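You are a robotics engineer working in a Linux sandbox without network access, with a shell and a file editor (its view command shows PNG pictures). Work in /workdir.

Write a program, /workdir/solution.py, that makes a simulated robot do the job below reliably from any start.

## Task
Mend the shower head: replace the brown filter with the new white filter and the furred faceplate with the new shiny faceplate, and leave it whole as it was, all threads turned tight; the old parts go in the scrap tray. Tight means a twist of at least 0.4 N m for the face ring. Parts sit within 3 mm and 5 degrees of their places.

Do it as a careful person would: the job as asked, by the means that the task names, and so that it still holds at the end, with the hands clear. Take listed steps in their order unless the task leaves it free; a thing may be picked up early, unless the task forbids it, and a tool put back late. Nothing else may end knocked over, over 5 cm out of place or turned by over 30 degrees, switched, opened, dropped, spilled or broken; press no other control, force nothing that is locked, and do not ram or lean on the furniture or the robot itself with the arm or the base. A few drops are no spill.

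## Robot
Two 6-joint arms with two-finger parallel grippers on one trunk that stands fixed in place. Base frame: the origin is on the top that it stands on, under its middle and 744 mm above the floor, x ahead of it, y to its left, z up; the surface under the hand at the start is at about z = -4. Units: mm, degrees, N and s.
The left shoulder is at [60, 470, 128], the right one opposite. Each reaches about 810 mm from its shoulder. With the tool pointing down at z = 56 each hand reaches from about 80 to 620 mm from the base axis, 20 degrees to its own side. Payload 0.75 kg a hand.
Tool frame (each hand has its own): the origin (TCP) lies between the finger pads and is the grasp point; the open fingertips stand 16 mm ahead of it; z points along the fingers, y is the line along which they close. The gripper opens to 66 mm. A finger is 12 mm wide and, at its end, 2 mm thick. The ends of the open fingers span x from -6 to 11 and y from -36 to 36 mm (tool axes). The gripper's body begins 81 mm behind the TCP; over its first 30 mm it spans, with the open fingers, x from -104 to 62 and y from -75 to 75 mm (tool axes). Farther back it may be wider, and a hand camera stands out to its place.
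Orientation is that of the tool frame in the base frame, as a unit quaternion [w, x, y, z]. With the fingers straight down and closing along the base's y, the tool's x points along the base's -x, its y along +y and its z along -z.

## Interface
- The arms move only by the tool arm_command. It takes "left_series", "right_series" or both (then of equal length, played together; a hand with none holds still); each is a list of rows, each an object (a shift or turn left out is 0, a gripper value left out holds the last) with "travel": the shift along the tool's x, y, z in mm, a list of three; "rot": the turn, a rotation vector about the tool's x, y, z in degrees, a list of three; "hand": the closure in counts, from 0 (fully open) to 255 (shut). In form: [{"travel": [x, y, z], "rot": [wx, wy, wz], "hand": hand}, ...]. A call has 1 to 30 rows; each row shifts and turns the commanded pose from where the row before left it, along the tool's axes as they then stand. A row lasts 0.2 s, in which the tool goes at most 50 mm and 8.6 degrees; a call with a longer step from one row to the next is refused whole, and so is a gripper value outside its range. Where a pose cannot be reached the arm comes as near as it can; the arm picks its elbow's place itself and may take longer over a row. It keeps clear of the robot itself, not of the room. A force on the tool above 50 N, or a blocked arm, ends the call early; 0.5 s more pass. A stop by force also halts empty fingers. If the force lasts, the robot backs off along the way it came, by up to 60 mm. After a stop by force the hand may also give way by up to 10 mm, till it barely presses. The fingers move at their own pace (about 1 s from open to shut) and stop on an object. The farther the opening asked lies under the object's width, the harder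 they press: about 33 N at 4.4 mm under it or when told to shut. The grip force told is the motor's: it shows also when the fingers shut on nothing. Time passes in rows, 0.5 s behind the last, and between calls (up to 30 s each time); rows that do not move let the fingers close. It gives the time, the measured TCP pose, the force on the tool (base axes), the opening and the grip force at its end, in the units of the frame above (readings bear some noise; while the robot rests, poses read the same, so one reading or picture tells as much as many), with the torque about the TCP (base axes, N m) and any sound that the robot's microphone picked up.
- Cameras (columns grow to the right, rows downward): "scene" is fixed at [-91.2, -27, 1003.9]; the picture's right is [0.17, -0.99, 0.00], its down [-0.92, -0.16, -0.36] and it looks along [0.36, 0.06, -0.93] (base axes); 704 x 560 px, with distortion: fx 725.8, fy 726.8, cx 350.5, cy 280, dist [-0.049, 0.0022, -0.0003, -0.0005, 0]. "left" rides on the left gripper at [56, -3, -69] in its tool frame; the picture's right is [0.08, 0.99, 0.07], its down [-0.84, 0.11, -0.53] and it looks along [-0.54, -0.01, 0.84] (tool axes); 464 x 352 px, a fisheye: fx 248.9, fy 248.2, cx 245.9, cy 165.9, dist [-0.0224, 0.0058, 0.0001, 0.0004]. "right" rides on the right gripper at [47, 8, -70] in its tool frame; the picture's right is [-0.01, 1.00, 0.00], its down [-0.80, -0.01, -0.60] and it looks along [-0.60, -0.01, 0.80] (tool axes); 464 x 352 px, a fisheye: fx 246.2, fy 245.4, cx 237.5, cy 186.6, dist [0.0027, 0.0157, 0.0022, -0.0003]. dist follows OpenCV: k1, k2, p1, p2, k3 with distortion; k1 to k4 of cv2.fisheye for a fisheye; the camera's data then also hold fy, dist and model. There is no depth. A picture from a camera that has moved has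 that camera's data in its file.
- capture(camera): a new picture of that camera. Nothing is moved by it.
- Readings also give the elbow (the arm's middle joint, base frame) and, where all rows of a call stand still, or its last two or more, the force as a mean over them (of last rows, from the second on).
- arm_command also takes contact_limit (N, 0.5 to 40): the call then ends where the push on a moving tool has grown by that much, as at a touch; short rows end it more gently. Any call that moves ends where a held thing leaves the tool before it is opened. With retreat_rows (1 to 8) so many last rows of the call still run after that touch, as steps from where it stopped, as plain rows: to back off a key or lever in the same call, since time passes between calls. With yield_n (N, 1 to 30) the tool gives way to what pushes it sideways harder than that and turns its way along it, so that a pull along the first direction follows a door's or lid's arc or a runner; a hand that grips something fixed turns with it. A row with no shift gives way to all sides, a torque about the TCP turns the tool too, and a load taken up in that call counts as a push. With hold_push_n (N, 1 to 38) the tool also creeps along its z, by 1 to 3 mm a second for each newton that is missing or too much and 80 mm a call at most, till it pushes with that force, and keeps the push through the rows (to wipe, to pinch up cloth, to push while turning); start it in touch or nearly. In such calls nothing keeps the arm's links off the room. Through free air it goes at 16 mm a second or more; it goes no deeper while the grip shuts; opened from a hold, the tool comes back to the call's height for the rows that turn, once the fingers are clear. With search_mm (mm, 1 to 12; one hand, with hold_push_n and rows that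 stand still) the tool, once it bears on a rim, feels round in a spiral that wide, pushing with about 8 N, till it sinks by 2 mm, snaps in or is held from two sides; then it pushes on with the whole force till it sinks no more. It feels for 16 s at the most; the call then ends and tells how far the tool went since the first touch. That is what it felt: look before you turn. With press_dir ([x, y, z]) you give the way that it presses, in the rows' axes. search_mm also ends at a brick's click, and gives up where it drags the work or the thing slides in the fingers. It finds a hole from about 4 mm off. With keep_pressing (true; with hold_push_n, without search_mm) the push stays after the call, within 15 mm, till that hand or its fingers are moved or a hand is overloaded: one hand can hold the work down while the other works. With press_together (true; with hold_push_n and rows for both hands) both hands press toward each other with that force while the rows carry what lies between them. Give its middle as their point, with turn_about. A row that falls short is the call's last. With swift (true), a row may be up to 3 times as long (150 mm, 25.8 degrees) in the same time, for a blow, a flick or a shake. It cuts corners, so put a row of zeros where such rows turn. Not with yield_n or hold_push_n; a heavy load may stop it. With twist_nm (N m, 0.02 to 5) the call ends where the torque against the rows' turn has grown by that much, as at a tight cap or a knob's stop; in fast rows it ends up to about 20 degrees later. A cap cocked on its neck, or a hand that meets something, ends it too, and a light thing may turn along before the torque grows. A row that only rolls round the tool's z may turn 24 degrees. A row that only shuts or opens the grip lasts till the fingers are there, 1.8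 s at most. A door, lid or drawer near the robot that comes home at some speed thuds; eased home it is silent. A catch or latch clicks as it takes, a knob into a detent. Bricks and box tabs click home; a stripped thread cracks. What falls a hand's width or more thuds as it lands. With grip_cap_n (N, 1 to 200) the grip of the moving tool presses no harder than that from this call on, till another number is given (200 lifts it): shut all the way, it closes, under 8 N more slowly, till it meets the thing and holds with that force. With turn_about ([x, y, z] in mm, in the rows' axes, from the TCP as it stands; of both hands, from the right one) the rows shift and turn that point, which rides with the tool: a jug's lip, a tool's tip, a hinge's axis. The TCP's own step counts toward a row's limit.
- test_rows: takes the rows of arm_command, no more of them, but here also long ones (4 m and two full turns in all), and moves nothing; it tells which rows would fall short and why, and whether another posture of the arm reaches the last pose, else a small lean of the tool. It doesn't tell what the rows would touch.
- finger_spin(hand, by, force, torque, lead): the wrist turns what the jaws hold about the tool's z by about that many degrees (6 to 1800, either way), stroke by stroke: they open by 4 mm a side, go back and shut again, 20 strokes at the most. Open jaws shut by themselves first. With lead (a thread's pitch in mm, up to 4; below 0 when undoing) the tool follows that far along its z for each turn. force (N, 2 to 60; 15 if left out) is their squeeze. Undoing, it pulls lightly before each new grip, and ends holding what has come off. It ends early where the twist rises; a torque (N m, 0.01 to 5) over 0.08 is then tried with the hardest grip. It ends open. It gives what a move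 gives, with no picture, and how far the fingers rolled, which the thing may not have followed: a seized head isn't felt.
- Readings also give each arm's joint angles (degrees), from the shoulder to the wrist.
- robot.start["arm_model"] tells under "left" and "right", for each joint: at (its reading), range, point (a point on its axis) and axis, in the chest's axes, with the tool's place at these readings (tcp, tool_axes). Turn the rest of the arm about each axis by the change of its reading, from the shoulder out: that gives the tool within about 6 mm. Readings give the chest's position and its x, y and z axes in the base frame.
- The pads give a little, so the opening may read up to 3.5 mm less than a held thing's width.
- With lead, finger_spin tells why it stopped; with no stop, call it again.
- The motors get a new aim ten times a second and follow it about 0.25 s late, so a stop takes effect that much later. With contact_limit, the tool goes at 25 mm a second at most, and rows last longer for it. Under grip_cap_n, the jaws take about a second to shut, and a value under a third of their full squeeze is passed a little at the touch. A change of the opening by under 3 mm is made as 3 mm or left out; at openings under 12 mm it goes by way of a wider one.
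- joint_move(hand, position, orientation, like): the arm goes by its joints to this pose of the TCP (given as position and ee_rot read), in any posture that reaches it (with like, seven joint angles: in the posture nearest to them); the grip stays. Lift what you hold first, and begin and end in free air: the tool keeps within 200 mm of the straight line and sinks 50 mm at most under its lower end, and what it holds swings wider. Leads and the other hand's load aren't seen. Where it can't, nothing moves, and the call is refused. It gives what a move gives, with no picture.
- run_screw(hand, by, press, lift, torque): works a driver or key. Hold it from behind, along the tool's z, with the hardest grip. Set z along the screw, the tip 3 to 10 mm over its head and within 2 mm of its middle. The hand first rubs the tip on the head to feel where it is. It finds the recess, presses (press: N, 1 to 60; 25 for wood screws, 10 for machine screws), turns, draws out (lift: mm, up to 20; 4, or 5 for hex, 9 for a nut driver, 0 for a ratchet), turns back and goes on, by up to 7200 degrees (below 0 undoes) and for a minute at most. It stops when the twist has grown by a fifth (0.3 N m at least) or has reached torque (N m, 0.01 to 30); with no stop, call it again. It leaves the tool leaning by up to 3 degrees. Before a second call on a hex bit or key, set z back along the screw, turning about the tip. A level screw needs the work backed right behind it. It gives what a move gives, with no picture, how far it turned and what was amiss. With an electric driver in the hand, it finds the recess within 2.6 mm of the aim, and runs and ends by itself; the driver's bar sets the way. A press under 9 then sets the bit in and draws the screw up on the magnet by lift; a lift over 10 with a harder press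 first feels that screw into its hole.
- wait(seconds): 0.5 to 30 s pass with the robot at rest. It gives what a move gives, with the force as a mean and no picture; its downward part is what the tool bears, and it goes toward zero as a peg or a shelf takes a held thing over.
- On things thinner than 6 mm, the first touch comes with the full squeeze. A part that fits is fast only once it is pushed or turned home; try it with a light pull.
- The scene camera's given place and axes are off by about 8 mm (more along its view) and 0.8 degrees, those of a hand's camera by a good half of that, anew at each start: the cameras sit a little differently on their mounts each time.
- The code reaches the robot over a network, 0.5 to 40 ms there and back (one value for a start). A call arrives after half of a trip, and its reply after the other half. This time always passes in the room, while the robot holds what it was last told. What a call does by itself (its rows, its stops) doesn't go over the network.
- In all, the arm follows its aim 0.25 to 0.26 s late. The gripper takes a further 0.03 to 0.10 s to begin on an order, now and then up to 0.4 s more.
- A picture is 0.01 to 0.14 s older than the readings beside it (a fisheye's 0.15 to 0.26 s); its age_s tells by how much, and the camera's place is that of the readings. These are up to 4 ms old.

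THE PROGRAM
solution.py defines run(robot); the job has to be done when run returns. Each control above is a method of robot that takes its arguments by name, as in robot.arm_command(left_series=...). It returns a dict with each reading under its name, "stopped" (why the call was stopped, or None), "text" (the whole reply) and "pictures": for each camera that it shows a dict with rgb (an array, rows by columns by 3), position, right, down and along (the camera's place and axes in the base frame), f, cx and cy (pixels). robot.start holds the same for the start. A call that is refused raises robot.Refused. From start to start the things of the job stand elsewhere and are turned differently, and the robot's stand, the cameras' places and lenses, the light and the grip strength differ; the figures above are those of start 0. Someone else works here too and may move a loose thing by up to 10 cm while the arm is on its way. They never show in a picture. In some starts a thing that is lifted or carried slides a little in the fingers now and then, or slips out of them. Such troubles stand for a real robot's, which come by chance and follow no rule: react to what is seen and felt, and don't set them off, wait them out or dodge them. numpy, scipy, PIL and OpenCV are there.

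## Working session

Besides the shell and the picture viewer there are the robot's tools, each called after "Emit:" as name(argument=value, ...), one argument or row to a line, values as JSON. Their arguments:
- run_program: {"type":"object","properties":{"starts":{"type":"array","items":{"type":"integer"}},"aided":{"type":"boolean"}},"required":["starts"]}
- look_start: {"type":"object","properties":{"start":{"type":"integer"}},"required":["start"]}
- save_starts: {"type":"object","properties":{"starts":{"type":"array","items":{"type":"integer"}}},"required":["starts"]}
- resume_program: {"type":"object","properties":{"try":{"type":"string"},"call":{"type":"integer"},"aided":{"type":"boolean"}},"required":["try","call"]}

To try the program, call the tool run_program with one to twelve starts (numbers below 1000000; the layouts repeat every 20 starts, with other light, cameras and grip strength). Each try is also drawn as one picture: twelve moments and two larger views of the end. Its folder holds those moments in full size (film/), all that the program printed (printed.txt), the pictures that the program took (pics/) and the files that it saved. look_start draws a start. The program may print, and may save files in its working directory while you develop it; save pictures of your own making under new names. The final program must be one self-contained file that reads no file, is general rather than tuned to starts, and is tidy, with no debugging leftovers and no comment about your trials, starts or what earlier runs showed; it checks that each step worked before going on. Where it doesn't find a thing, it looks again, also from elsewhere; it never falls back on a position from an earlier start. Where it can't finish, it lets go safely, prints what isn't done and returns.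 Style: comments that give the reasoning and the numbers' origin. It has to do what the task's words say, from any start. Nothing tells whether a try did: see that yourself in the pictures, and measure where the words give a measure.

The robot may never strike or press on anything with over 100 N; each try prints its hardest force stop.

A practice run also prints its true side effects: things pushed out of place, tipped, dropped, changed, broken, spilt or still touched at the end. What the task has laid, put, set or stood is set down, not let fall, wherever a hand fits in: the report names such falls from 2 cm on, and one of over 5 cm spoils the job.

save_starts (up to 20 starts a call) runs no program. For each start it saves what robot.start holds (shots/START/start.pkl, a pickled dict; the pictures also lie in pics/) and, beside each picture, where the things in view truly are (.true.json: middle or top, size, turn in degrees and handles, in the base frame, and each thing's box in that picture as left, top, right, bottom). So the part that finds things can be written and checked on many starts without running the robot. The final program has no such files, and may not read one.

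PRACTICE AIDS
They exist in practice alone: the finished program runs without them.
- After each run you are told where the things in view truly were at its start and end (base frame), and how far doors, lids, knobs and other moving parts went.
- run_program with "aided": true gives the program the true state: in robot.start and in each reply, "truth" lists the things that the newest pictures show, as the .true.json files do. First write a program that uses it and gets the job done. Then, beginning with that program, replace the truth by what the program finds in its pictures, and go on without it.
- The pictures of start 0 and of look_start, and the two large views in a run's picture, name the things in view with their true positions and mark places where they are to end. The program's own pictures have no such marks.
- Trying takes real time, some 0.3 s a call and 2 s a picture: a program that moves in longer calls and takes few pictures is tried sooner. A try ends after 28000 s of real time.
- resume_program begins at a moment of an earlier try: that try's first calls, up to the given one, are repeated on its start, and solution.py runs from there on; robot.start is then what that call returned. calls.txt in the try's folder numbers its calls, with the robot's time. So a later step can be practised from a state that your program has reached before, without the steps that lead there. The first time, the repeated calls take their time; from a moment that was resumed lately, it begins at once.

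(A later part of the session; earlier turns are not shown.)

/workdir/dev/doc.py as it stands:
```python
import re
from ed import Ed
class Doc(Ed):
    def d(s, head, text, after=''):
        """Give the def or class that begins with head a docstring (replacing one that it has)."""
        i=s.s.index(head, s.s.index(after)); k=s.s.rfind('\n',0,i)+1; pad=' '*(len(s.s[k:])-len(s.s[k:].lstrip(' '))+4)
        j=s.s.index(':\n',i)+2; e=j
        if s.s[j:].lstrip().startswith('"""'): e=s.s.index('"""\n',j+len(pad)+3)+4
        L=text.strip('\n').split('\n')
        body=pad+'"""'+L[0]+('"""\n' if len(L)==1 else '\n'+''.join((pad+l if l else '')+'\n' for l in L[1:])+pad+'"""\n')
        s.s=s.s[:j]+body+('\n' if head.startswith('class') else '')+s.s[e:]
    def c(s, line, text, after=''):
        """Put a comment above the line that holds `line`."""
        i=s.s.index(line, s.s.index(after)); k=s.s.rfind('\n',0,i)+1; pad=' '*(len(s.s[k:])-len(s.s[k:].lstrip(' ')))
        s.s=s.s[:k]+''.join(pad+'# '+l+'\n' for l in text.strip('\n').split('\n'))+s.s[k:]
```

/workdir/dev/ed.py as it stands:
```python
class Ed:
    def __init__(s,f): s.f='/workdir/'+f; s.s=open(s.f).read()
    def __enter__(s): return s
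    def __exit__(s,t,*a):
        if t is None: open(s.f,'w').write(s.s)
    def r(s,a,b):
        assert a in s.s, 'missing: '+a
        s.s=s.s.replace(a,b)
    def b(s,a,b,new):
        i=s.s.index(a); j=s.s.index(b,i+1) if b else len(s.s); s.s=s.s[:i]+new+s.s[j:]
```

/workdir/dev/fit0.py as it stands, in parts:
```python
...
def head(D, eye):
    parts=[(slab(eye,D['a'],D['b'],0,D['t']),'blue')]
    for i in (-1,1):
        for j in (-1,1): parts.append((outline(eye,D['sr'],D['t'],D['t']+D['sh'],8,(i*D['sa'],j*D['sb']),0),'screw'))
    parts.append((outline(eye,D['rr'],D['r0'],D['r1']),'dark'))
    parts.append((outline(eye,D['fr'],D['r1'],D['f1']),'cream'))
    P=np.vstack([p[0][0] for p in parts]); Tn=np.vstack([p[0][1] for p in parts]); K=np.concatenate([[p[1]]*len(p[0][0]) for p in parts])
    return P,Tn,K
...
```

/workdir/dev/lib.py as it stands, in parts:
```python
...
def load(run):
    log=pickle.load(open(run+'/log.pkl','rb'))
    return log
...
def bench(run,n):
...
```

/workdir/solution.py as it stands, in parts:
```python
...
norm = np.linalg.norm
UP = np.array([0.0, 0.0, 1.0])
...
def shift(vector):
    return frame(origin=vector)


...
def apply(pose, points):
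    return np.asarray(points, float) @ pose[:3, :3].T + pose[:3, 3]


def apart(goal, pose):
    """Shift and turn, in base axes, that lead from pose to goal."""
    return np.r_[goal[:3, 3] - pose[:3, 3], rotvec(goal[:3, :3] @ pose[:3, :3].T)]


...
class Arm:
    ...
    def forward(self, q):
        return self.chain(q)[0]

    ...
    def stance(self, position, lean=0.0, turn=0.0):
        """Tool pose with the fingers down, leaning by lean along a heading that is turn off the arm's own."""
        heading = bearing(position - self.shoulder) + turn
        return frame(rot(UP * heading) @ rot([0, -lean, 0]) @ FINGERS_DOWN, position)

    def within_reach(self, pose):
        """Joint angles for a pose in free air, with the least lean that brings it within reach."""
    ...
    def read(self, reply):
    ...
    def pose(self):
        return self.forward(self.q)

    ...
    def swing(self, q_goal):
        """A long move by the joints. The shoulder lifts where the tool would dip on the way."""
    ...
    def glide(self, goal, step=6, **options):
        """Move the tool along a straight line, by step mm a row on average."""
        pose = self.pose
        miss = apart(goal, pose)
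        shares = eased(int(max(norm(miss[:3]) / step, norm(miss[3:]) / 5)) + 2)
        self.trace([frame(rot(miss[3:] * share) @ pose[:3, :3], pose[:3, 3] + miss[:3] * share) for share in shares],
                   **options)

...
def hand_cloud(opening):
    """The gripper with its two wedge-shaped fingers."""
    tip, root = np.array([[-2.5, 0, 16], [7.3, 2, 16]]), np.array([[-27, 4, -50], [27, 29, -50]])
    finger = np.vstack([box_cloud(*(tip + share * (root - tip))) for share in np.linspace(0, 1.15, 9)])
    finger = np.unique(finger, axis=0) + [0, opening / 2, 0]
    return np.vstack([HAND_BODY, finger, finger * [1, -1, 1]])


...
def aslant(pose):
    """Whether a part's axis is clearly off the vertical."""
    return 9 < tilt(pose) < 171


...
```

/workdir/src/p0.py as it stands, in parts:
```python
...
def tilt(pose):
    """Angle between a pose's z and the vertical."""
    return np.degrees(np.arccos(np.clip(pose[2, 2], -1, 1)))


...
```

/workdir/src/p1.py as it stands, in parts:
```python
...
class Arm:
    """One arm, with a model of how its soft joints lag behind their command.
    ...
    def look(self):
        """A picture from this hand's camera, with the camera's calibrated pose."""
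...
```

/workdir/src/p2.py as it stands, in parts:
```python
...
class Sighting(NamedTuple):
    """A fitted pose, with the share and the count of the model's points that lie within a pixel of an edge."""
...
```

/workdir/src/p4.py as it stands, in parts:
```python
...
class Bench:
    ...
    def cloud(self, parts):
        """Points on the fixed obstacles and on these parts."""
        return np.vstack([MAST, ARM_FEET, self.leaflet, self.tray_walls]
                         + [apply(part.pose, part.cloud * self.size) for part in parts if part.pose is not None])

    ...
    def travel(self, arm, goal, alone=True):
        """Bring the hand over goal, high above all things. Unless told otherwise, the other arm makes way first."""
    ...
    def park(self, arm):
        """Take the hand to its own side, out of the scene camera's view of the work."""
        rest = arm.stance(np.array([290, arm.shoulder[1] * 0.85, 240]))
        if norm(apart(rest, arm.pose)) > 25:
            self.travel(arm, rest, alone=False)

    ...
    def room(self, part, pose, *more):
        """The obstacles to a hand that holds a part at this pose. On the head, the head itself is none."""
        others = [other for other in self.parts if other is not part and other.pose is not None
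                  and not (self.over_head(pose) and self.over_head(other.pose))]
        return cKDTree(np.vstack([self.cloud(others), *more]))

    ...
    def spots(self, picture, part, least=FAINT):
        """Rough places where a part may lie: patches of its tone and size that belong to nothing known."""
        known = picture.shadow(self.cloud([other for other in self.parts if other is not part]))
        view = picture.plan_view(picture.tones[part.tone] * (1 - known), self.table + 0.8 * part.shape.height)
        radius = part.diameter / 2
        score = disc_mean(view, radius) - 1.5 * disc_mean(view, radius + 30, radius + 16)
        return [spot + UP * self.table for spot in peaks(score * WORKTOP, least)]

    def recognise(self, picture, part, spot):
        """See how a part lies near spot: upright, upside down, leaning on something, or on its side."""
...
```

```bash
cd /workdir && ls runs | tail -30 && grep -n "recognised white\|tipping\|plan white\|candidate white\|TROUBLE" runs/064_start202/printed.txt | head -40; ls runs/064_start202; cat dev/lib.py; cat dev/off.py
```

```text
055_start209
055_start213
056_start200
057_start201
057_start202
057_start203
057_start204
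057_start205
057_start206
057_start207
057_start208
057_start210
057_start229
058_start205
059_start0
060_start205
061_start211
061_start212
061_start214
061_start215
061_start216
061_start217
061_start218
061_start219
061_start225
061_start233
062_start217
063_start17
064_start202
064_start217
calls.txt
film
film.png
fit_0005_fingers.jpg
fit_0006_fingers.jpg
fit_0009_head.jpg
fit_0012_head.jpg
fit_0014_head.jpg
fit_0016_head.jpg
fit_0018_head.jpg
fit_0021_head.jpg
fit_0023_head.jpg
fit_0026_head.jpg
fit_0028_head.jpg
fit_0031_head.jpg
fit_0034_head.jpg
fit_0036_head.jpg
fit_0038_head.jpg
fit_0040_head.jpg
fit_0043_head.jpg
fit_0045_head.jpg
fit_0048_head.jpg
fit_0050_head.jpg
fit_0053_head.jpg
fit_0064_white_filter.jpg
fit_0070_shiny_faceplate.jpg
fit_0074_face_ring.jpg
fit_0076_face_ring.jpg
fit_0078_face_ring.jpg
fit_0091_face_ring.jpg
fit_0102_face_ring.jpg
fit_0114_face_ring.jpg
fit_0116_face_ring.jpg
fit_0123_face_ring.jpg
fit_0127_furred_faceplate.jpg
fit_0129_furred_faceplate.jpg
fit_0131_furred_faceplate.jpg
fit_0139_furred_faceplate.jpg
fit_0142_furred_faceplate.jpg
fit_0149_furred_faceplate.jpg
fit_0154_brown_filter.jpg
fit_0164_brown_filter.jpg
fit_0166_brown_filter.jpg
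fit_0168_brown_filter.jpg
fit_0184_brown_filter.jpg
fit_0187_brown_filter.jpg
fit_0194_brown_filter.jpg
fit_0208_white_filter.jpg
fit_0212_white_filter.jpg
fit_0216_white_filter.jpg
fit_0218_white_filter.jpg
fit_0220_white_filter.jpg
fit_0227_white_filter.jpg
fit_0229_white_filter.jpg
fit_0246_white_filter.jpg
fit_0250_white_filter.jpg
fit_0254_white_filter.jpg
fit_0256_white_filter.jpg
fit_0258_white_filter.jpg
fit_0265_white_filter.jpg
fit_0267_white_filter.jpg
fit_0269_white_filter.jpg
fit_0285_white_filter.jpg
fit_0303_white_filter.jpg
fit_0310_shiny_faceplate.jpg
fit_0313_shiny_faceplate.jpg
fit_0315_shiny_faceplate.jpg
fit_0317_shiny_faceplate.jpg
fit_0326_shiny_faceplate.jpg
fit_0328_shiny_faceplate.jpg
fit_0330_shiny_faceplate.jpg
fit_0340_shiny_faceplate.jpg
fit_0343_shiny_faceplate.jpg
fit_0345_face_ring.jpg
fit_0347_face_ring.jpg
fit_0349_face_ring.jpg
fit_0357_face_ring.jpg
fit_0359_face_ring.jpg
fit_0361_face_ring.jpg
fit_0373_face_ring.jpg
fit_0388_face_ring.jpg
fit_0405_face_ring.jpg
fit_0427_face_ring.jpg
fit_0451_face_ring.jpg
fits.pkl
log.pkl
log.txt
pics
printed.txt
solution.py
state_0.b64
state_123.b64
state_149.b64
state_198.b64
state_303.b64
state_340.b64
state_451.b64
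state_70.b64
import sys; sys.path.insert(0,'/workdir/dev')
import glob
for f in ('src/p0.py','src/p2.py','src/p1.py',*sorted(glob.glob('/workdir/src/p[3-9].py')),'dev/logw.py'):
    f=f if f[0]=='/' else '/workdir/'+f
    exec(compile(open(f).read(),f,'exec'))
from mont import mont
def load(run):
    log=pickle.load(open(run+'/log.pkl','rb'))
    return log
def pic(entry,cam=None):
    ps=entry[2]['pictures']; p=ps[cam] if cam else list(ps.values())[0]
    return Picture(dict(p,rgb=cv2.imdecode(p['rgb'],1)) if p['rgb'].ndim<3 else p)
def bench(run,n):
    import base64,zlib
    class Fake: start=pickle.load(open('/workdir/runs/%s/log.pkl'%run,'rb'))[0][2]
    st=pickle.loads(zlib.decompress(base64.b64decode(open('/workdir/runs/%s/state_%d.b64'%(run,n)).read())))
    B=Repair(Fake); vars(B).update(st['bench'])
    for p,dd in zip(B.parts,st['parts']): vars(p).update(dd)
    for a,dd in zip(B.arms,st['arms']): vars(a).update(dd)
    return B
exec(open('/workdir/dev/lib.py').read())
import json
def png(path):
    d=json.load(open(path[:-4]+'.json')); d['rgb']=cv2.imread(path)[...,::-1]
    return d
def bare():
    class Fake: start=pickle.load(open('/workdir/shots/0/start.pkl','rb'))
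    return Repair(Fake)
def located(B,path,xy,z,yaw,size,width=66):
    "picture with its pose corrected by the stand"
    p=Picture(png(path)); B.size=size; B.head.pose=frame(rot(UP*yaw),[*xy,z])
    arm=B.right if 'right' in path else B.left
    tool=p.pose@inv(arm.mount)
    f=fit(p,Fingers(width),tool,1,[8,8,8,3,3,3],reach=30)
    p.mask_fingers(inv(p.pose)@f.pose,width)
    best=max((fit(p,STAND.under(RING,RING_SEAT),shift(o)@B.head.pose,size,[20,20,20,4,4,6],reach=30) for o in np.vstack([[0,0,0],circle(12,0,6)[0]])),key=lambda s:s.share)
    p.pose=B.head.pose@inv(best.pose)@p.pose
    return p,best.share,f.share
```

```bash
cd /workdir && cat mk.sh dev/final.py dev/e5.py dev/notrue.py; cat dev/headtest.py; cat dev/calls.py
```

```text
#!/bin/bash
cd /workdir; cat src/p0.py src/p2.py src/p1.py src/p[3-9].py dev/logw.py "$@" > solution.py
python3 dev/names.py
# final.py [srcdir] [out]: join the sources without the development hooks
import re,sys
src=sys.argv[1] if len(sys.argv)>1 else '/workdir/src'; out=sys.argv[2] if len(sys.argv)>2 else '/workdir/solution.py'
s=''.join(open(f'{src}/p{i}.py').read() for i in (0,2,1,3,4,5))
open(out,'w').write(''.join(l for l in s.splitlines(True) if not re.match(r'\s*(LOG|KEEP|TRUE|DBG|DRAW|CHECKPOINT)\(',l) and not l.rstrip().endswith('# dev')))
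def main(robot):
    Repair(robot).mend(); LOG('END')
def TRUE(*a): pass
exec(open('/workdir/dev/off.py').read())
import os,re; os.chdir('/tmp')
from multiprocessing import Pool
def KEEP(*a): pass
def DRAW(*a): pass
def job(a):
    run,n0,name,data,tag=a
    B=bench(run,n0); side=data[0]; arm=getattr(B,side); part=getattr(B,name)
    class R:
        @staticmethod
        def capture(camera): return {'pictures':{camera:data[1]}}
    arm.robot=R; arm.width=66
    for a_ in B.arms: a_.load=None
    p=B.look(arm); P=p.pose.copy(); rng=np.random.default_rng(0); out=[]
    for k in range(6):
        p.pose=shift(rng.normal(0,0.8,3)*(k>0))@P; _L['lines']=[]
        part.pose=B.see_on_head(p,part); l=list(_L['lines'])
        if part.pose is None or not B.sits(part,2.5 if name!='new_plate' else 2)and(k==0 or not B.sits(part,4.5)): out.append((k,l,None if part.pose is None else apart(part.pose,B.seat(part))[:3]))
        if k==0: l0=l
    return run,tag,name,l0,out
jobs=[]
for n in (560,571,605,616,656,667,700,710): jobs.append(('058_start205',452,'ring',('right',png('/workdir/runs/057_start205/pics/%d_right.png'%n)),n))
for d in sorted(glob.glob('/workdir/runs/0[345]*')):
    if not os.path.exists(d+'/log.txt'): continue
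    t=open(d+'/log.txt').read(); log=None
    if 'calib' not in t: continue
    for step,name in (('take the hands','ring'),('screw the face','new_plate'),('fit the shiny','new_filter')):
        m=re.search(r'(\d+) SITS.*\n\1 STEP '+step,t)
        if not m: continue
        n=int(m.group(1)); log=log or load(d); i=n
        while log[i][0]!='capture' or log[i][1]['camera']=='scene': i-=1
        c=log[i][1]['camera']; p=log[i][2]['pictures'][c]
        jobs.append((d.split('/')[-1],n,name,(c,dict(p,rgb=cv2.imdecode(p['rgb'],1))),i))
print(len(jobs))
with Pool(os.cpu_count()) as P:
    for run,tag,name,l0,out in P.imap(job,jobs):
        if out or len(sys.argv)>1 and name==sys.argv[1]: print(run,tag,name,l0,len(out),out[:1])
import sys,pickle,numpy as np
np.set_printoptions(precision=1,suppress=True)
run,side,a,b=sys.argv[1:5]; log=pickle.load(open('/workdir/runs/'+run+'/log.pkl','rb'))
for n in range(int(a),int(b)+1):
    name,kw,r=log[n]
    if name=='capture':
        print(n,'cap',kw['camera'],*['%s %s t%s'%(t['name'][:6],np.array(t['centre']).astype(int),t['tilt']) for t in r.get('truth') or [] if 'centre' in t and any(m in t['name'] for m in sys.argv[5:])])
    else: print(n,len(kw.get(side+'_series',[])),np.array(r[side+'_position']),np.array(r.get(side+'_mean force',r[side+'_wrist_force'])),r[side+'_grip_width'])
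```

```bash
cd /workdir && sed -n 1,200p runs/064_start202/log.txt | grep -n "white\|tipping\|STEP\|TROUBLE" | cut -c1-200 | head -50; cat dev/logw.py; python3 dev/calls.py 064_start202 right 226 246 leaflet
```

```text
1:0 STEP find the things
8:61 candidate white filter [ 225. -267.5 -11.79]
9:64 recognised white filter [0.81] 48 (array([ 225., -266., 14.]), 0)
12:70 STEP take the face ring off
29:123 STEP scrap the furred faceplate
41:149 STEP scrap the brown filter
63:198 STEP fit the white filter
64:203 recognised white filter [0. 0.12] 0 0
65:205 candidate white filter [ 225. -267.5 -11.79]
66:208 recognised white filter [0.73 0.5 0.92] 36 (array([ 227., -261., 18.]), 21)
67:212 recognised white filter [0.73 0.56 1. ] 39 (array([ 220., -261., 18.]), 22)
68:212 tipping place right [ 340. -400. -11.79] -65.93
69:212 plan white filter 5.59 right 0.00
70:216 see white filter 0.84 43 [-1.45 1.54 -0.08 -0.02 -0.1 -0. ]
71:218 see white filter 0.97 34 [ 0.32 -1.09 0.13 0. -0. -0. ]
72:220 see white filter 0.83 29 [ 0.34 -0.86 -0.25 -0. 0. 0. ]
73:223 closed white filter -1.46
74:227 see white filter 0.96 22 [-0.72 0.53 -2.14 -0.2 0.91 0. ]
75:229 see white filter 0.96 22 [-0.21 -0.08 0.02 -0.1 0.24 0.01]
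76:232 down white filter 1 [0.06 0.04 2.05] [ 3.87 1.22 12.98]
77:236 unseen white filter 0.00
78:241 recognised white filter [0. 0.] 0 0
79:243 candidate white filter [ 315. -407.5 -11.79]
80:246 recognised white filter [0.74 0.53 1. ] 38 (array([ 321., -406., 20.]), 22)
81:250 recognised white filter [0.79] 46 (array([ 315., -405., 15.]), 0)
82:250 SITS white filter [ 93.01 -387.57 -51.18] 0.04 36
83:250 plan white filter 0.00 right 0.00
84:254 see white filter 0.72 42 [ 0.61 -0.86 0.24 0.02 -0.01 -0. ]
85:256 see white filter 0.76 44 [-0.45 -0.54 0.52 0.02 0.07 -0. ]
86:258 see white filter 0.81 47 [-0.32 -0.28 0.71 -0.01 0.1 -0. ]
87:261 closed white filter -1.46
88:265 see white filter 0.83 35 [-0.42 0.3 0.27 -0.08 0.69 -0. ]
89:267 see white filter 0.86 36 [-0.11 0.14 -0. 0.18 0.18 0. ]
90:269 see white filter 0.88 37 [ 0.05 -0.37 0.07 -0.43 -0.06 -0.01]
98:280 slid white filter True [-0.23 -0.64 -1.24] [0. 0.]
99:285 recognised white filter [1.] 41 (array([222., -17., 66.]), 0)
100:285 tint white filter 1.00
101:285 SITS white filter [ 0.18 -0.19 -0.08] 0.26 36
112:303 recognised white filter [0.95] 39 (array([223., -17., 66.]), 0)
113:303 tint white filter 1.00
114:303 SITS white filter [0.7 0.52 0.53] 0.50 2.50
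115:303 STEP fit the shiny faceplate
131:340 STEP screw the face ring tight
159:451 STEP take the hands away

import pickle, os, traceback
np.set_printoptions(precision=2, suppress=True, linewidth=220)
_L = dict(lines=[], n=0, pics=[], robot=None)
def LOG(*a):
    _L['lines'].append('%d ' % _L['n'] + ' '.join(' '.join(('%.2f' % x if isinstance(x, float) else str(x)).split()) for x in a))
def DBG(v): _L.setdefault('dbg', []).append(v)
def DRAW(picture, points, targets, share, pose=None, size=1):
    _L['fit'] = (picture.pose.copy(), cv2.imencode('.png', picture.blind)[1], pose, size, share)
    _L['last'] = (picture, picture.project(points), targets, share)
def KEEP(tag=''):
    if 'last' not in _L: return
    picture, uv, targets, share = _L.pop('last'); z = 2; _L['pics'].append((_L['n'], tag, *_L['fit']))
    im = cv2.resize(picture.rgb[..., ::-1].astype(np.uint8), None, fx=z, fy=z, interpolation=cv2.INTER_CUBIC)
    cs, _ = cv2.findContours(cv2.resize(picture.blind, None, fx=z, fy=z), cv2.RETR_LIST, cv2.CHAIN_APPROX_SIMPLE); cv2.drawContours(im, cs, -1, (0, 160, 160), 1)
    for b in targets: cv2.circle(im, tuple(int(v) for v in (b + .5) * z), 1, (0, 0, 255), -1)
    for a in uv: cv2.circle(im, tuple(int(v) for v in (a + .5) * z), 1, (0, 255, 0), -1)
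    cv2.putText(im, '%s %.2f' % (tag, share), (5, 690), 0, 1, (0, 255, 255), 2)
    cv2.imwrite('fit_%04d_%s.jpg' % (_L['n'], tag.replace(' ', '_')), im, [1, 88])
class Logged:
    def __init__(s, robot):
        s._r, s.start, s.Refused, s.log = robot, robot.start, robot.Refused, [('start', {}, robot.start)]
        s.truth = {t['name']: t for t in robot.start.get('truth') or []}; _L['robot'] = s
    def __getattr__(s, name):
        def f(**kw):
            r = getattr(s._r, name)(**kw); _L['n'] += 1
            keep = dict(r)
            keep['pictures'] = {c: dict(p, rgb=cv2.imencode('.png', np.asarray(p['rgb']))[1]) for c, p in (r.get('pictures') or {}).items()}
            s.log.append((name, kw, keep))
            if name == 'capture': s.truth.update({t['name']: t for t in r.get('truth') or []})
            extra = {k: v for k, v in r.items() if v and not k.startswith(('left_', 'right_', 'chest', 'left joints', 'right joints')) and k not in ('text', 'clock', 'truth', 'pictures', 'taken', 'stops so far')}
            if extra: LOG('  !', name, r.get('clock'), extra)
            return r
        return f
    def save(s):
        pickle.dump(_L['pics'], open('fits.pkl', 'wb')); pickle.dump(s.log, open('log.pkl', 'wb')); open('log.txt', 'w').write('\n'.join(_L['lines']) + '\n')
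def TRUE(*names):
    r = _L['robot']
    if not r.truth: return
    r.capture(camera='scene')
    LOG('  truth', [(n, t['centre'], t['yaw'], t['tilt']) for n, t in r.truth.items() if any(m in n for m in names) and 'centre' in t])
def run(robot):
    robot = Logged(robot)
    try: main(robot)
    except BaseException:
        LOG(traceback.format_exc()); print("CRASH", traceback.format_exc().split("\n")[-2])
    finally: robot.save()
import base64, zlib
def CHECKPOINT(B, name):
    def plain(o, skip): return {k: v for k, v in vars(o).items() if k not in skip}
    st = dict(arms=[dict(plain(a, ('robot', 'reply', 'load')), load=a.load and B.parts.index(a.load)) for a in B.arms],
              parts=[dict(pose=p.pose, in_hand=p.in_hand) for p in B.parts], step=name,
              bench={k: getattr(B, k) for k in ('size', 'scene_error', 'leaflet', 'tray_walls', 'tray', 'tray_half')})
    open('state_%d.b64' % _L['n'], 'wb').write(base64.b64encode(zlib.compress(pickle.dumps(st)))); LOG('STEP', name)
def STEPS(steps):
    return steps[[n for n, _ in steps].index(_L['step']):] if 'step' in _L else steps
def restore(robot):
    st = pickle.loads(zlib.decompress(base64.b64decode(STATE)))
    class Fake: start = pickle.loads(zlib.decompress(base64.b64decode(START)))
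    B = Repair(Fake); B.robot = robot; vars(B).update(st['bench']); _L['step'] = st['step']
    for p, d in zip(B.parts, st['parts']): vars(p).update(d)
    r = robot.wait(seconds=0.5)
    for a, d in zip(B.arms, st['arms']): vars(a).update(d); a.robot = robot; a.load = a.load and B.parts[a.load]; a.read(r)
    return B
def RING_LIFT(self): return (self.ring_arm.pose @ self.ring.in_hand)[2, 3] - self.seat(self.ring)[2, 3]
226 28 [ 340.6 -394.4  184.5] [-4.9 -0.9 -2.3] 31.2
227 cap right leafle [428 -42 124] t0
228 13 [ 345.8 -393.2   89.8] [-6.4 -1.9 -1.6] 31.2
229 cap right leafle [428 -42 124] t0
230 7 [ 347.5 -393.1   57.5] [1.2 0.7 2.6] 31.2
231 5 [ 347.1 -393.    52.4] [1.2 0.2 2.4] 31.2
232 5 [ 347.1 -393.    51.7] [ 3.9  1.2 13. ] 31.2
233 5 [ 346.8 -393.2   51.9] [-2.2 -0.7 -0.2] 31.2
234 5 [ 346.8 -393.3   51.9] [-1.7 -0.3 -0.5] 50.1
235 9 [ 346.  -393.9   80.2] [-0.6  0.5 -4.5] 50.1
236 cap right leafle [428 -42 124] t0
237 5 [ 346.  -393.9   80.2] [-0.5  0.1 -4.5] 66.0
238 8 [ 344.6 -394.2  140.2] [-0.7 -0.1 -4.2] 66.0
239 22 [222.4 -17.1 147.6] [ -2.9 -11.8  -1.6] 66.0
240 4 [222.4 -16.7 147.6] [ -3.5 -15.3  -2.6] 66.0
241 cap right leafle [306 216 153] t40
242 22 [ 288.2 -393.8  243.9] [5.1 2.6 3.2] 66.0
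243 cap scene leafle [415 188 124] t0
244 8 [ 294.2 -414.4  141.1] [0.8 0.5 3.2] 66.0
245 6 [ 294.7 -414.7  108.9] [0.9 0.9 3.2] 66.0
246 cap right leafle [415 188 124] t0
```

View /workdir/runs/064_start202/film.png

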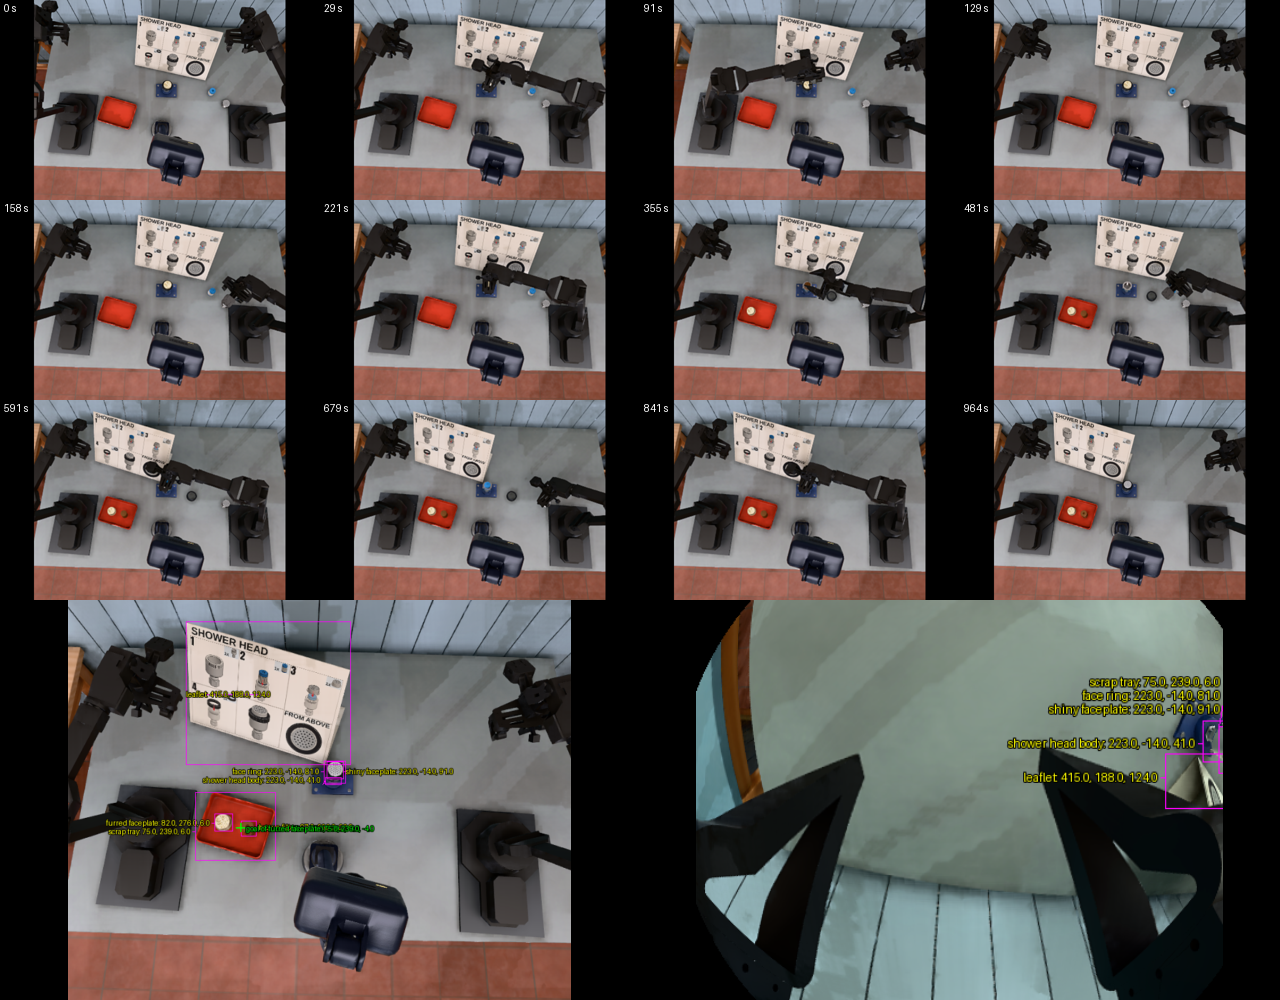

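```bash
cd /workdir && python3 -c "
import cv2,numpy as np
a=[cv2.imread('runs/064_start202/fit_%04d_white_filter.jpg'%n) for n in (64,208,212,246)]
a=[cv2.resize(x[180:520,300:660],None,fx=1.6,fy=1.6) for x in a]
cv2.imwrite('v/m.png',np.vstack([np.hstack(a[:2]),np.hstack(a[2:])]))
"; grep -h "recognised white filter" runs/0[3456]*/log.txt | grep -v " 0 0$" | awk '{\$1=\"\"; print}' 2>/dev/null | head -0; grep -h "recognised" runs/0[3456]*/log.txt | grep -v " 0 0$" | grep -vE ", (0|1|2|3|179|180|90|89|91|10[0-4])\)$" | cut -c1-140 | head -60
```

```text
11 recognised face ring [0.79 0.36] 0.30 [ 209.01 -176.4 2.68]
21 recognised white filter [0.2 0.16] 0.82 [ 254.62 -162.02 8.64]
45 recognised shiny faceplate [0.23 0.61] 0.52 [104.87 -80.63 4.36]
228 recognised brown filter [0.94] 0 [160.78 16.77 13. ]
265 recognised white filter [0.72 0.53] 0.28 [ 278.67 -129.58 12.93]
331 recognised shiny faceplate [1.] 0 [ 238.32 -249.77 -2.82]
213 recognised white filter [0.88] 0 [ 230.87 -111.56 27.31]
279 recognised shiny faceplate [1.] 0 [ 206.45 -193.44 9.91]
11 recognised face ring [0.82 0.4 ] 0.33 [ 209.16 -176.46 2.85]
21 recognised white filter [0.14 0.15] 0.84 [ 254.31 -162.08 8.37]
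42 recognised white filter [0.14 0.13] 0.84 [ 254.36 -162.36 8.63]
63 recognised shiny faceplate [0.16 0.63] 0.56 [104.92 -80.46 4.08]
136 recognised shiny faceplate [1.] 0 [ 316.8 -360.84 4.71]
11 recognised face ring [0.8 0.4] 0.38 [ 209.01 -176.43 2.84]
21 recognised white filter [0.18 0.15] 0.89 [ 254.57 -162.1 7.18]
11 recognised face ring [0.76 0.36] 0.33 [ 208.97 -176.37 2.67]
21 recognised white filter [0.13 0.16] 0.92 [ 254.72 -162.49 7.12]
53 recognised face ring [0.33 0.27] 0.34 False
53 recognised face ring [0.32 0.26] 0.32 False
59 recognised face ring [0.39 0.28] 0.33 False
59 recognised face ring [0.39 0.28] 0.35 False
67 recognised face ring [0.37 0.31] 0.36 False
67 recognised face ring [0.36 0.29] 0.35 False
72 recognised face ring [0.07 0.05] 0.67 [219.55 295.68 19.7 ]
131 recognised white filter [0.86] 0 [ 320.09 -360.23 20.48]
142 recognised shiny faceplate [0.26 0.55] 0.50 [105.32 -71.99 3.91]
212 recognised shiny faceplate [1.] 0 [ 195.21 -202.2 4.34]
220 recognised brown filter [0.28 0.29 0.6 0.52 0.94] 61 (array([ 88., 165., 14.]), 88)
229 recognised brown filter [0.34 0.37 0.6 0.46 0.68] 44 (array([ 87., 167., 17.]), 92)
207 recognised brown filter [0.22 0.17 0.58 0.48 0.82] 53 (array([256., 101., 3.]), 93)
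207 recognised brown filter [0.22 0.2 0.48 0.58 0.8 ] 52 (array([256., 101., 3.]), 87)
216 recognised brown filter [0.29 0.28 0.6 0.6 0.62] 39 (array([262., 105., 20.]), 15)
216 recognised brown filter [0.28 0.29 0.51 0.55 0.66] 43 (array([256., 104., 11.]), 92)
231 recognised brown filter [0.18 0.17 0.54 0.58 0.89] 58 (array([256., 101., 4.]), 93)
235 recognised brown filter [0.22 0.23 0.55 0.57 0.88] 57 (array([256., 105., 4.]), 92)
235 recognised brown filter [0.18 0.2 0.51 0.62 0.89] 58 (array([256., 105., 4.]), 92)
240 recognised brown filter [0.29 0.29 0.6 0.6 0.68] 44 (array([256., 104., 11.]), 92)
240 recognised brown filter [0.29 0.26 0.52 0.58 0.68] 44 (array([256., 104., 11.]), 92)
236 recognised white filter [0.14 0. 0.24 0.23 0.62] 34 (array([ 258., -288., 4.]), 88)
245 recognised white filter [0. 0. 0.19 0.29 0.9 ] 54 (array([ 257., -291., 6.]), 95)
426 recognised face ring [0.59 0.71] 77 (array([279., 57., 101.]), 18)
149 recognised furred faceplate [0.48 1. ] 27 (array([344., 48., 85.]), 13)
266 recognised white filter [0.07 0. 0.26 0.82] 36 (array([ 309., -212., 11.]), 88)
270 recognised white filter [0.21 0.22 0.3 0.58] 35 (array([ 306., -211., 9.]), 87)
505 recognised face ring [0.56 0.84] 76 (array([213., -35., 107.]), 13)
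162 recognised furred faceplate [0.4 0.83] 26 (array([239., -14., 96.]), 16)
4 recognised face ring [0.57 0.71] 80 (array([279., 58., 102.]), 16)
208 recognised white filter [0.73 0.5 0.92] 36 (array([ 227., -261., 18.]), 21)
212 recognised white filter [0.73 0.56 1. ] 39 (array([ 220., -261., 18.]), 22)
246 recognised white filter [0.74 0.53 1. ] 38 (array([ 321., -406., 20.]), 22)
```

View /workdir/v/m.png

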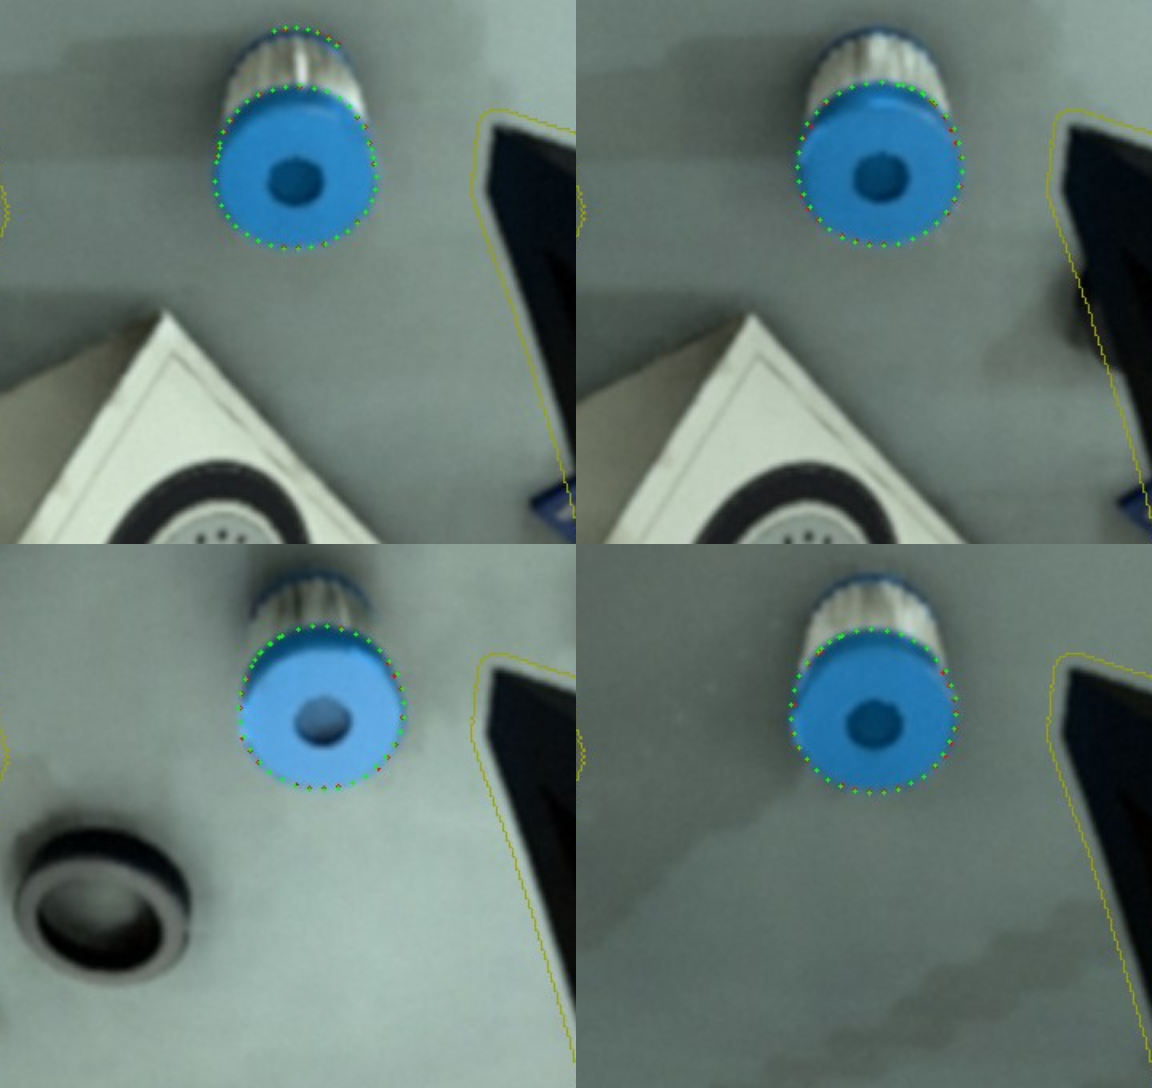

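```bash
cd /workdir && cp solution.py dev/solution_v3.py && rm -rf src_v3 && cp -r src src_v3 && python3 - <<'EOF'
import sys; sys.path.insert(0,'dev')
from doc import Doc
with Doc('src/p4.py') as e:
    e.r('''                if aslant(guess) and (deep or not aslant(seen.pose)):
                    continue
''','''                # A slant can also gain its share just by hiding some of the outline, so it has to fit as many points.
                if aslant(guess) and (deep or not aslant(seen.pose) or seen.count < best.count):
                    continue
''')
    e.r('''
        def raised(pose):
            return shift(UP * max(cruise - pose[2, 3], 0)) @ pose

        if arm.pose[2, 3] < cruise - 8:
            arm.glide(arm.forward(arm.within_reach(raised(arm.pose))), step=15)
        q = arm.within_reach(raised(goal))
        if norm(apart(arm.forward(q), arm.pose)) > 9:
            arm.swing(q)
''','''        room, hand = cKDTree(self.cloud([])), hand_cloud(arm.width)
        if arm.load:
            hand = np.vstack([hand, apply(arm.load.in_hand, arm.load.cloud * self.size)])

        def over(pose, height):
            return arm.within_reach(shift(UP * max(height - pose[2, 3], 0)) @ pose)

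        def clear(height):
            way = np.linspace(over(arm.pose, height), over(goal, height), 20)
            gaps = [room.query(apply(arm.forward(q), hand), distance_upper_bound=30)[0].min() for q in way]
            if min(gaps) < 30: LOG('  way', height, np.array(gaps)[[0, -1]], min(gaps))  # dev
            return min(gaps) > min(25, gaps[0] - 5, gaps[-1] - 5)

        # The leaflet is taller. Where the way comes within 25 mm of it, and nearer than at its ends, go higher.
        height = next(filter(clear, cruise + np.array([0, 50, 100])), cruise + 150)
        if arm.pose[2, 3] < height - 8:
            arm.glide(arm.forward(over(arm.pose, height)), step=15)
        for q in (over(goal, height), over(goal, cruise))[:1 + (height > cruise)]:
            if norm(apart(arm.forward(q), arm.pose)) > 9:
                arm.swing(q)
''')
EOF
sed -n '/def travel/,/def park/p' src/p4.py
cat > /tmp/t.py <<'EOF'
exec(open('/workdir/dev/off.py').read())
import time
B=bench('064_start202',198); log=load('/workdir/runs/064_start202')
arm=B.right; arm.read(log[237][2])
def fake(path,**k):
    arm.motors=path[-1]-arm.bias; print('->',arm.pose[:3,3])
arm.follow=fake
t=time.time()
B.travel(arm,arm.stance(B.head.pose[:3,3]+UP*160),alone=False)
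print(_L['lines'],time.time()-t)
EOF
python3 /tmp/t.py
```

```text
    def travel(self, arm, goal, alone=True):
        """Bring the hand over goal, high above all things. Unless told otherwise, the other arm makes way first."""
        if alone:
            self.park(self.left if arm is self.right else self.right)
        # The head is 114 mm tall; the fingertips, or what hangs below them, pass 24 mm over it.
        cruise = self.table + (114 + (arm.load.tips if arm.load else 0)) * self.size + 40
        room, hand = cKDTree(self.cloud([])), hand_cloud(arm.width)
        if arm.load:
            hand = np.vstack([hand, apply(arm.load.in_hand, arm.load.cloud * self.size)])

        def over(pose, height):
            return arm.within_reach(shift(UP * max(height - pose[2, 3], 0)) @ pose)

        def clear(height):
            way = np.linspace(over(arm.pose, height), over(goal, height), 20)
            gaps = [room.query(apply(arm.forward(q), hand), distance_upper_bound=30)[0].min() for q in way]
            if min(gaps) < 30: LOG('  way', height, np.array(gaps)[[0, -1]], min(gaps))  # dev
            return min(gaps) > min(25, gaps[0] - 5, gaps[-1] - 5)

        # The leaflet is taller. Where the way comes within 25 mm of it, and nearer than at its ends, go higher.
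        height = next(filter(clear, cruise + np.array([0, 50, 100])), cruise + 150)
        if arm.pose[2, 3] < height - 8:
            arm.glide(arm.forward(over(arm.pose, height)), step=15)
        for q in (over(goal, height), over(goal, cruise))[:1 + (height > cruise)]:
            if norm(apart(arm.forward(q), arm.pose)) > 9:
                arm.swing(q)

    def park(self, arm):
-> [ 345.35 -400.06  287.73]
-> [222.22 -17.05 287.73]
-> [222.22 -17.05 148.21]
['0 way 137.73 [inf inf] 1.07', '0 way 187.73 [inf inf] 1.47', '0 way 237.73 [inf inf] 21.62'] 0.08486819267272949
```

```bash
cd /workdir && cat > /tmp/l.py <<'EOF'
import glob,pickle,numpy as np,os
from multiprocessing import Pool
def job(d):
    try: log=pickle.load(open(d+'/log.pkl','rb'))
    except Exception as e: return d,None
    last={};out=[]
    for n,(name,kw,r) in enumerate(log):
        if name not in('capture','start'): continue
        for t in r.get('truth') or []:
            if t['name'] in('leaflet','scrap tray') and 'centre' in t:
                c=np.array(t['centre'])
                if t['name'] in last and np.linalg.norm(c-last[t['name']])>4: out.append((n,t['name'],(c-last[t['name']]).round().tolist()))
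                last[t['name']]=c
    return d,(out if last else None)
with Pool(4) as P:
    k=0
    for d,o in P.imap(job,sorted(glob.glob('runs/*'))):
        k+=o is not None
        if o: print(d,o)
print(k)
EOF
python3 /tmp/l.py
```

```text
multiprocessing.pool.RemoteTraceback: 
"""
Traceback (most recent call last):
  File "/tmp/l.py", line 7, in job
    for n,(name,kw,r) in enumerate(log):
          ^^^^^^^^^^^
ValueError: too many values to unpack (expected 3)
"""

The above exception was the direct cause of the following exception:

Traceback (most recent call last):
  File "/tmp/l.py", line 17, in <module>
    for d,o in P.imap(job,sorted(glob.glob('runs/*'))):
               ~~~~~~^^^^^^^^^^^^^^^^^^^^^^^^^^^^^^^^^
ValueError: too many values to unpack (expected 3)
```

```bash
cd /workdir && python3 - <<'EOF'
import sys; sys.path.insert(0,'dev')
from doc import Doc
with Doc('src/p4.py') as e:
    e.b('        def clear(height):','    def park(self, arm):','''        def clear(height):
            way = np.linspace(over(arm.pose, height) if arm.pose[2, 3] < height - 8 else arm.q, over(goal, height), 20)
            gaps = [room.query(apply(arm.forward(q), hand), distance_upper_bound=30)[0].min() for q in way]
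            if min(gaps) < 30: LOG('  way', height, np.array(gaps)[[0, -1]], min(gaps))  # dev
            return min(gaps) > min(20, gaps[0] - 5, gaps[-1] - 5)

        # The leaflet is taller. Where the way comes within 20 mm of it, and nearer than at its ends, go higher.
        height = next(filter(clear, cruise + np.array([0, 50, 100])), cruise + 150)
        if arm.pose[2, 3] < height - 8:
            arm.glide(arm.forward(over(arm.pose, height)), step=15)
        q = over(goal, height)
        if norm(apart(arm.forward(q), arm.pose)) > 9:
            arm.swing(q)
        if height > max(cruise, goal[2, 3]):
            arm.glide(arm.forward(over(goal, cruise)), step=15)

''')
EOF
sed -n '/def travel/,/def grasp/p' src/p4.py; python3 /tmp/t.py; sed -i 's/for n,(name,kw,r) in enumerate(log):/for n,(name,kw,r,*_) in enumerate(log):/' /tmp/l.py; python3 /tmp/l.py 2>&1 | tail -40 | cut -c1-250
```

```text
    def travel(self, arm, goal, alone=True):
        """Bring the hand over goal, high above all things. Unless told otherwise, the other arm makes way first."""
        if alone:
            self.park(self.left if arm is self.right else self.right)
        # The head is 114 mm tall; the fingertips, or what hangs below them, pass 24 mm over it.
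        cruise = self.table + (114 + (arm.load.tips if arm.load else 0)) * self.size + 40
        room, hand = cKDTree(self.cloud([])), hand_cloud(arm.width)
        if arm.load:
            hand = np.vstack([hand, apply(arm.load.in_hand, arm.load.cloud * self.size)])

        def over(pose, height):
            return arm.within_reach(shift(UP * max(height - pose[2, 3], 0)) @ pose)

        def clear(height):
            way = np.linspace(over(arm.pose, height) if arm.pose[2, 3] < height - 8 else arm.q, over(goal, height), 20)
            gaps = [room.query(apply(arm.forward(q), hand), distance_upper_bound=30)[0].min() for q in way]
            if min(gaps) < 30: LOG('  way', height, np.array(gaps)[[0, -1]], min(gaps))  # dev
            return min(gaps) > min(20, gaps[0] - 5, gaps[-1] - 5)

        # The leaflet is taller. Where the way comes within 20 mm of it, and nearer than at its ends, go higher.
        height = next(filter(clear, cruise + np.array([0, 50, 100])), cruise + 150)
        if arm.pose[2, 3] < height - 8:
            arm.glide(arm.forward(over(arm.pose, height)), step=15)
        q = over(goal, height)
        if norm(apart(arm.forward(q), arm.pose)) > 9:
            arm.swing(q)
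        if height > max(cruise, goal[2, 3]):
            arm.glide(arm.forward(over(goal, cruise)), step=15)

    def park(self, arm):
        """Take the hand to its own side, out of the scene camera's view of the work."""
        rest = arm.stance(np.array([290, arm.shoulder[1] * 0.85, 240]))
        if norm(apart(rest, arm.pose)) > 25:
            self.travel(arm, rest, alone=False)

    def grasp(self, arm, part, pose, lean, turn):
-> [ 345.35 -400.06  237.73]
-> [222.22 -17.05 237.73]
-> [222.22 -17.05 148.21]
['0 way 137.73 [inf inf] 1.07', '0 way 187.73 [inf inf] 1.47', '0 way 237.73 [inf inf] 21.62'] 0.0660855770111084
runs/014_start6 [(162, 'scrap tray', [9.0, 1.0, 0.0])]
runs/030_start17 [(192, 'leaflet', [5.0, 7.0, 0.0]), (307, 'leaflet', [3.0, 4.0, 0.0])]
runs/043_start114 [(145, 'scrap tray', [2.0, -4.0, 0.0])]
runs/051_start4 [(147, 'scrap tray', [-10.0, 25.0, 0.0])]
runs/052_start4 [(138, 'scrap tray', [-1.0, 4.0, 0.0])]
runs/064_start202 [(241, 'leaflet', [-122.0, 258.0, 29.0]), (243, 'leaflet', [109.0, -28.0, -29.0])]
123
```

```bash
cd /workdir && cat > dev/rectest.py <<'EOF'
exec(open('/workdir/dev/off.py').read())
import os,re; os.chdir('/tmp')
from multiprocessing import Pool
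def KEEP(*a): pass
def DRAW(*a): pass
names={'white filter':'new_filter','shiny faceplate':'new_plate','face ring':'ring','brown filter':'old_filter','furred faceplate':'old_plate'}
def job(a):
    run,n0,name,side,data,n,true=a
    B=bench(run,n0); arm=getattr(B,side); part=getattr(B,names[name]); part.pose=None
    class R:
        @staticmethod
        def capture(camera): return {'pictures':{camera:data}}
    arm.robot=R; arm.width=66
    for a_ in B.arms: a_.load=None
    arm.motors=true[2]
    p=B.look(arm); P=p.pose.copy(); rng=np.random.default_rng(0); out=[]
    for k in range(3):
        p.pose=shift(rng.normal(0,1.5,3)*(k>0))@P; _L['lines']=[]
        rough=np.r_[true[0][:2],B.table]; seen=Sighting(None,0,0)
        for spot in B.spots(p,part)+[rough]:
            if norm(spot-rough)<60 and seen.share<0.7:
                seen=max(seen,B.recognise(p,part,spot),key=lambda s:s.share)
        if seen.pose is None or abs(tilt(seen.pose)-true[1])>9: out.append((k,_L['lines']))
    return run,n,name,true[1],out
jobs=[]
for d in sorted(glob.glob('/workdir/runs/0[456]*')):
    if not os.path.exists(d+'/log.txt'): continue
    t=open(d+'/log.txt').read(); log=None
    if 'calib' not in t: continue
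    steps=[int(x) for x in re.findall(r'(\d+) STEP',t)][1:]
    if not steps: continue
    done=set()
    for m in re.finditer(r'candidate (\w+ \w+) .*\n((?:\d+ recognised \1.*\n)+)',t):
      for n in map(int,re.findall(r'^(\d+) ',m.group(2),re.M)):
        if n in done: continue
        done.add(n)
        log=log or load(d); c=log[n][1]['camera']; p=log[n][2]['pictures'][c]
        tr=[x for x in log[n][2].get('truth') or [] if m.group(1) in x['name'] and 'centre' in x]
        if not tr: continue
        i=n
        while log[i][0]=='capture': i-=1
        n0=max([s for s in steps if s<=n] or steps[:1])
        jobs.append((d.split('/')[-1],n0,m.group(1),c,dict(p,rgb=cv2.imdecode(p['rgb'],1)),n,(np.array(tr[0]['centre']),tr[0]['tilt'],np.array(log[i][2][c+'_joint angles'])[Arm.JOINTS])))
print(len(jobs))
with Pool(os.cpu_count()) as P:
    for run,n,name,t,out in P.imap(job,jobs):
        if out: print(run,n,name,t,len(out),out[:1])
EOF
nproc; time OMP_NUM_THREADS=1 OPENBLAS_NUM_THREADS=1 timeout 550 python3 dev/rectest.py 2>&1 | cut -c1-260
```

```text
2
78
047_start12 265 white filter 0 3 [(0, ['0 recognised white filter [0.72 0.55 0.97] 45 (array([ 284., -125., 17.]), 23)'])]
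051_start1 222 brown filter 90 3 [(0, ['0 recognised brown filter [0. 0. 0. 0.] 0 0'])]
051_start1 281 white filter 0 3 [(0, ['0 recognised white filter [0.63 0.62 0.94] 33 (array([ 187., -203., 20.]), 20)'])]
064_start202 212 white filter 0 1 [(1, ['0 recognised white filter [0.73 0.56 1. ] 48 (array([ 218., -264., 18.]), 22)'])]
064_start217 64 white filter 0 1 [(1, ['0 recognised white filter [0.72 0.62 0.88 0.9 ] 43 (array([222., -35., 25.]), 22)'])]
real	3m24.837s
user	6m36.526s
sys	0m1.690s
```

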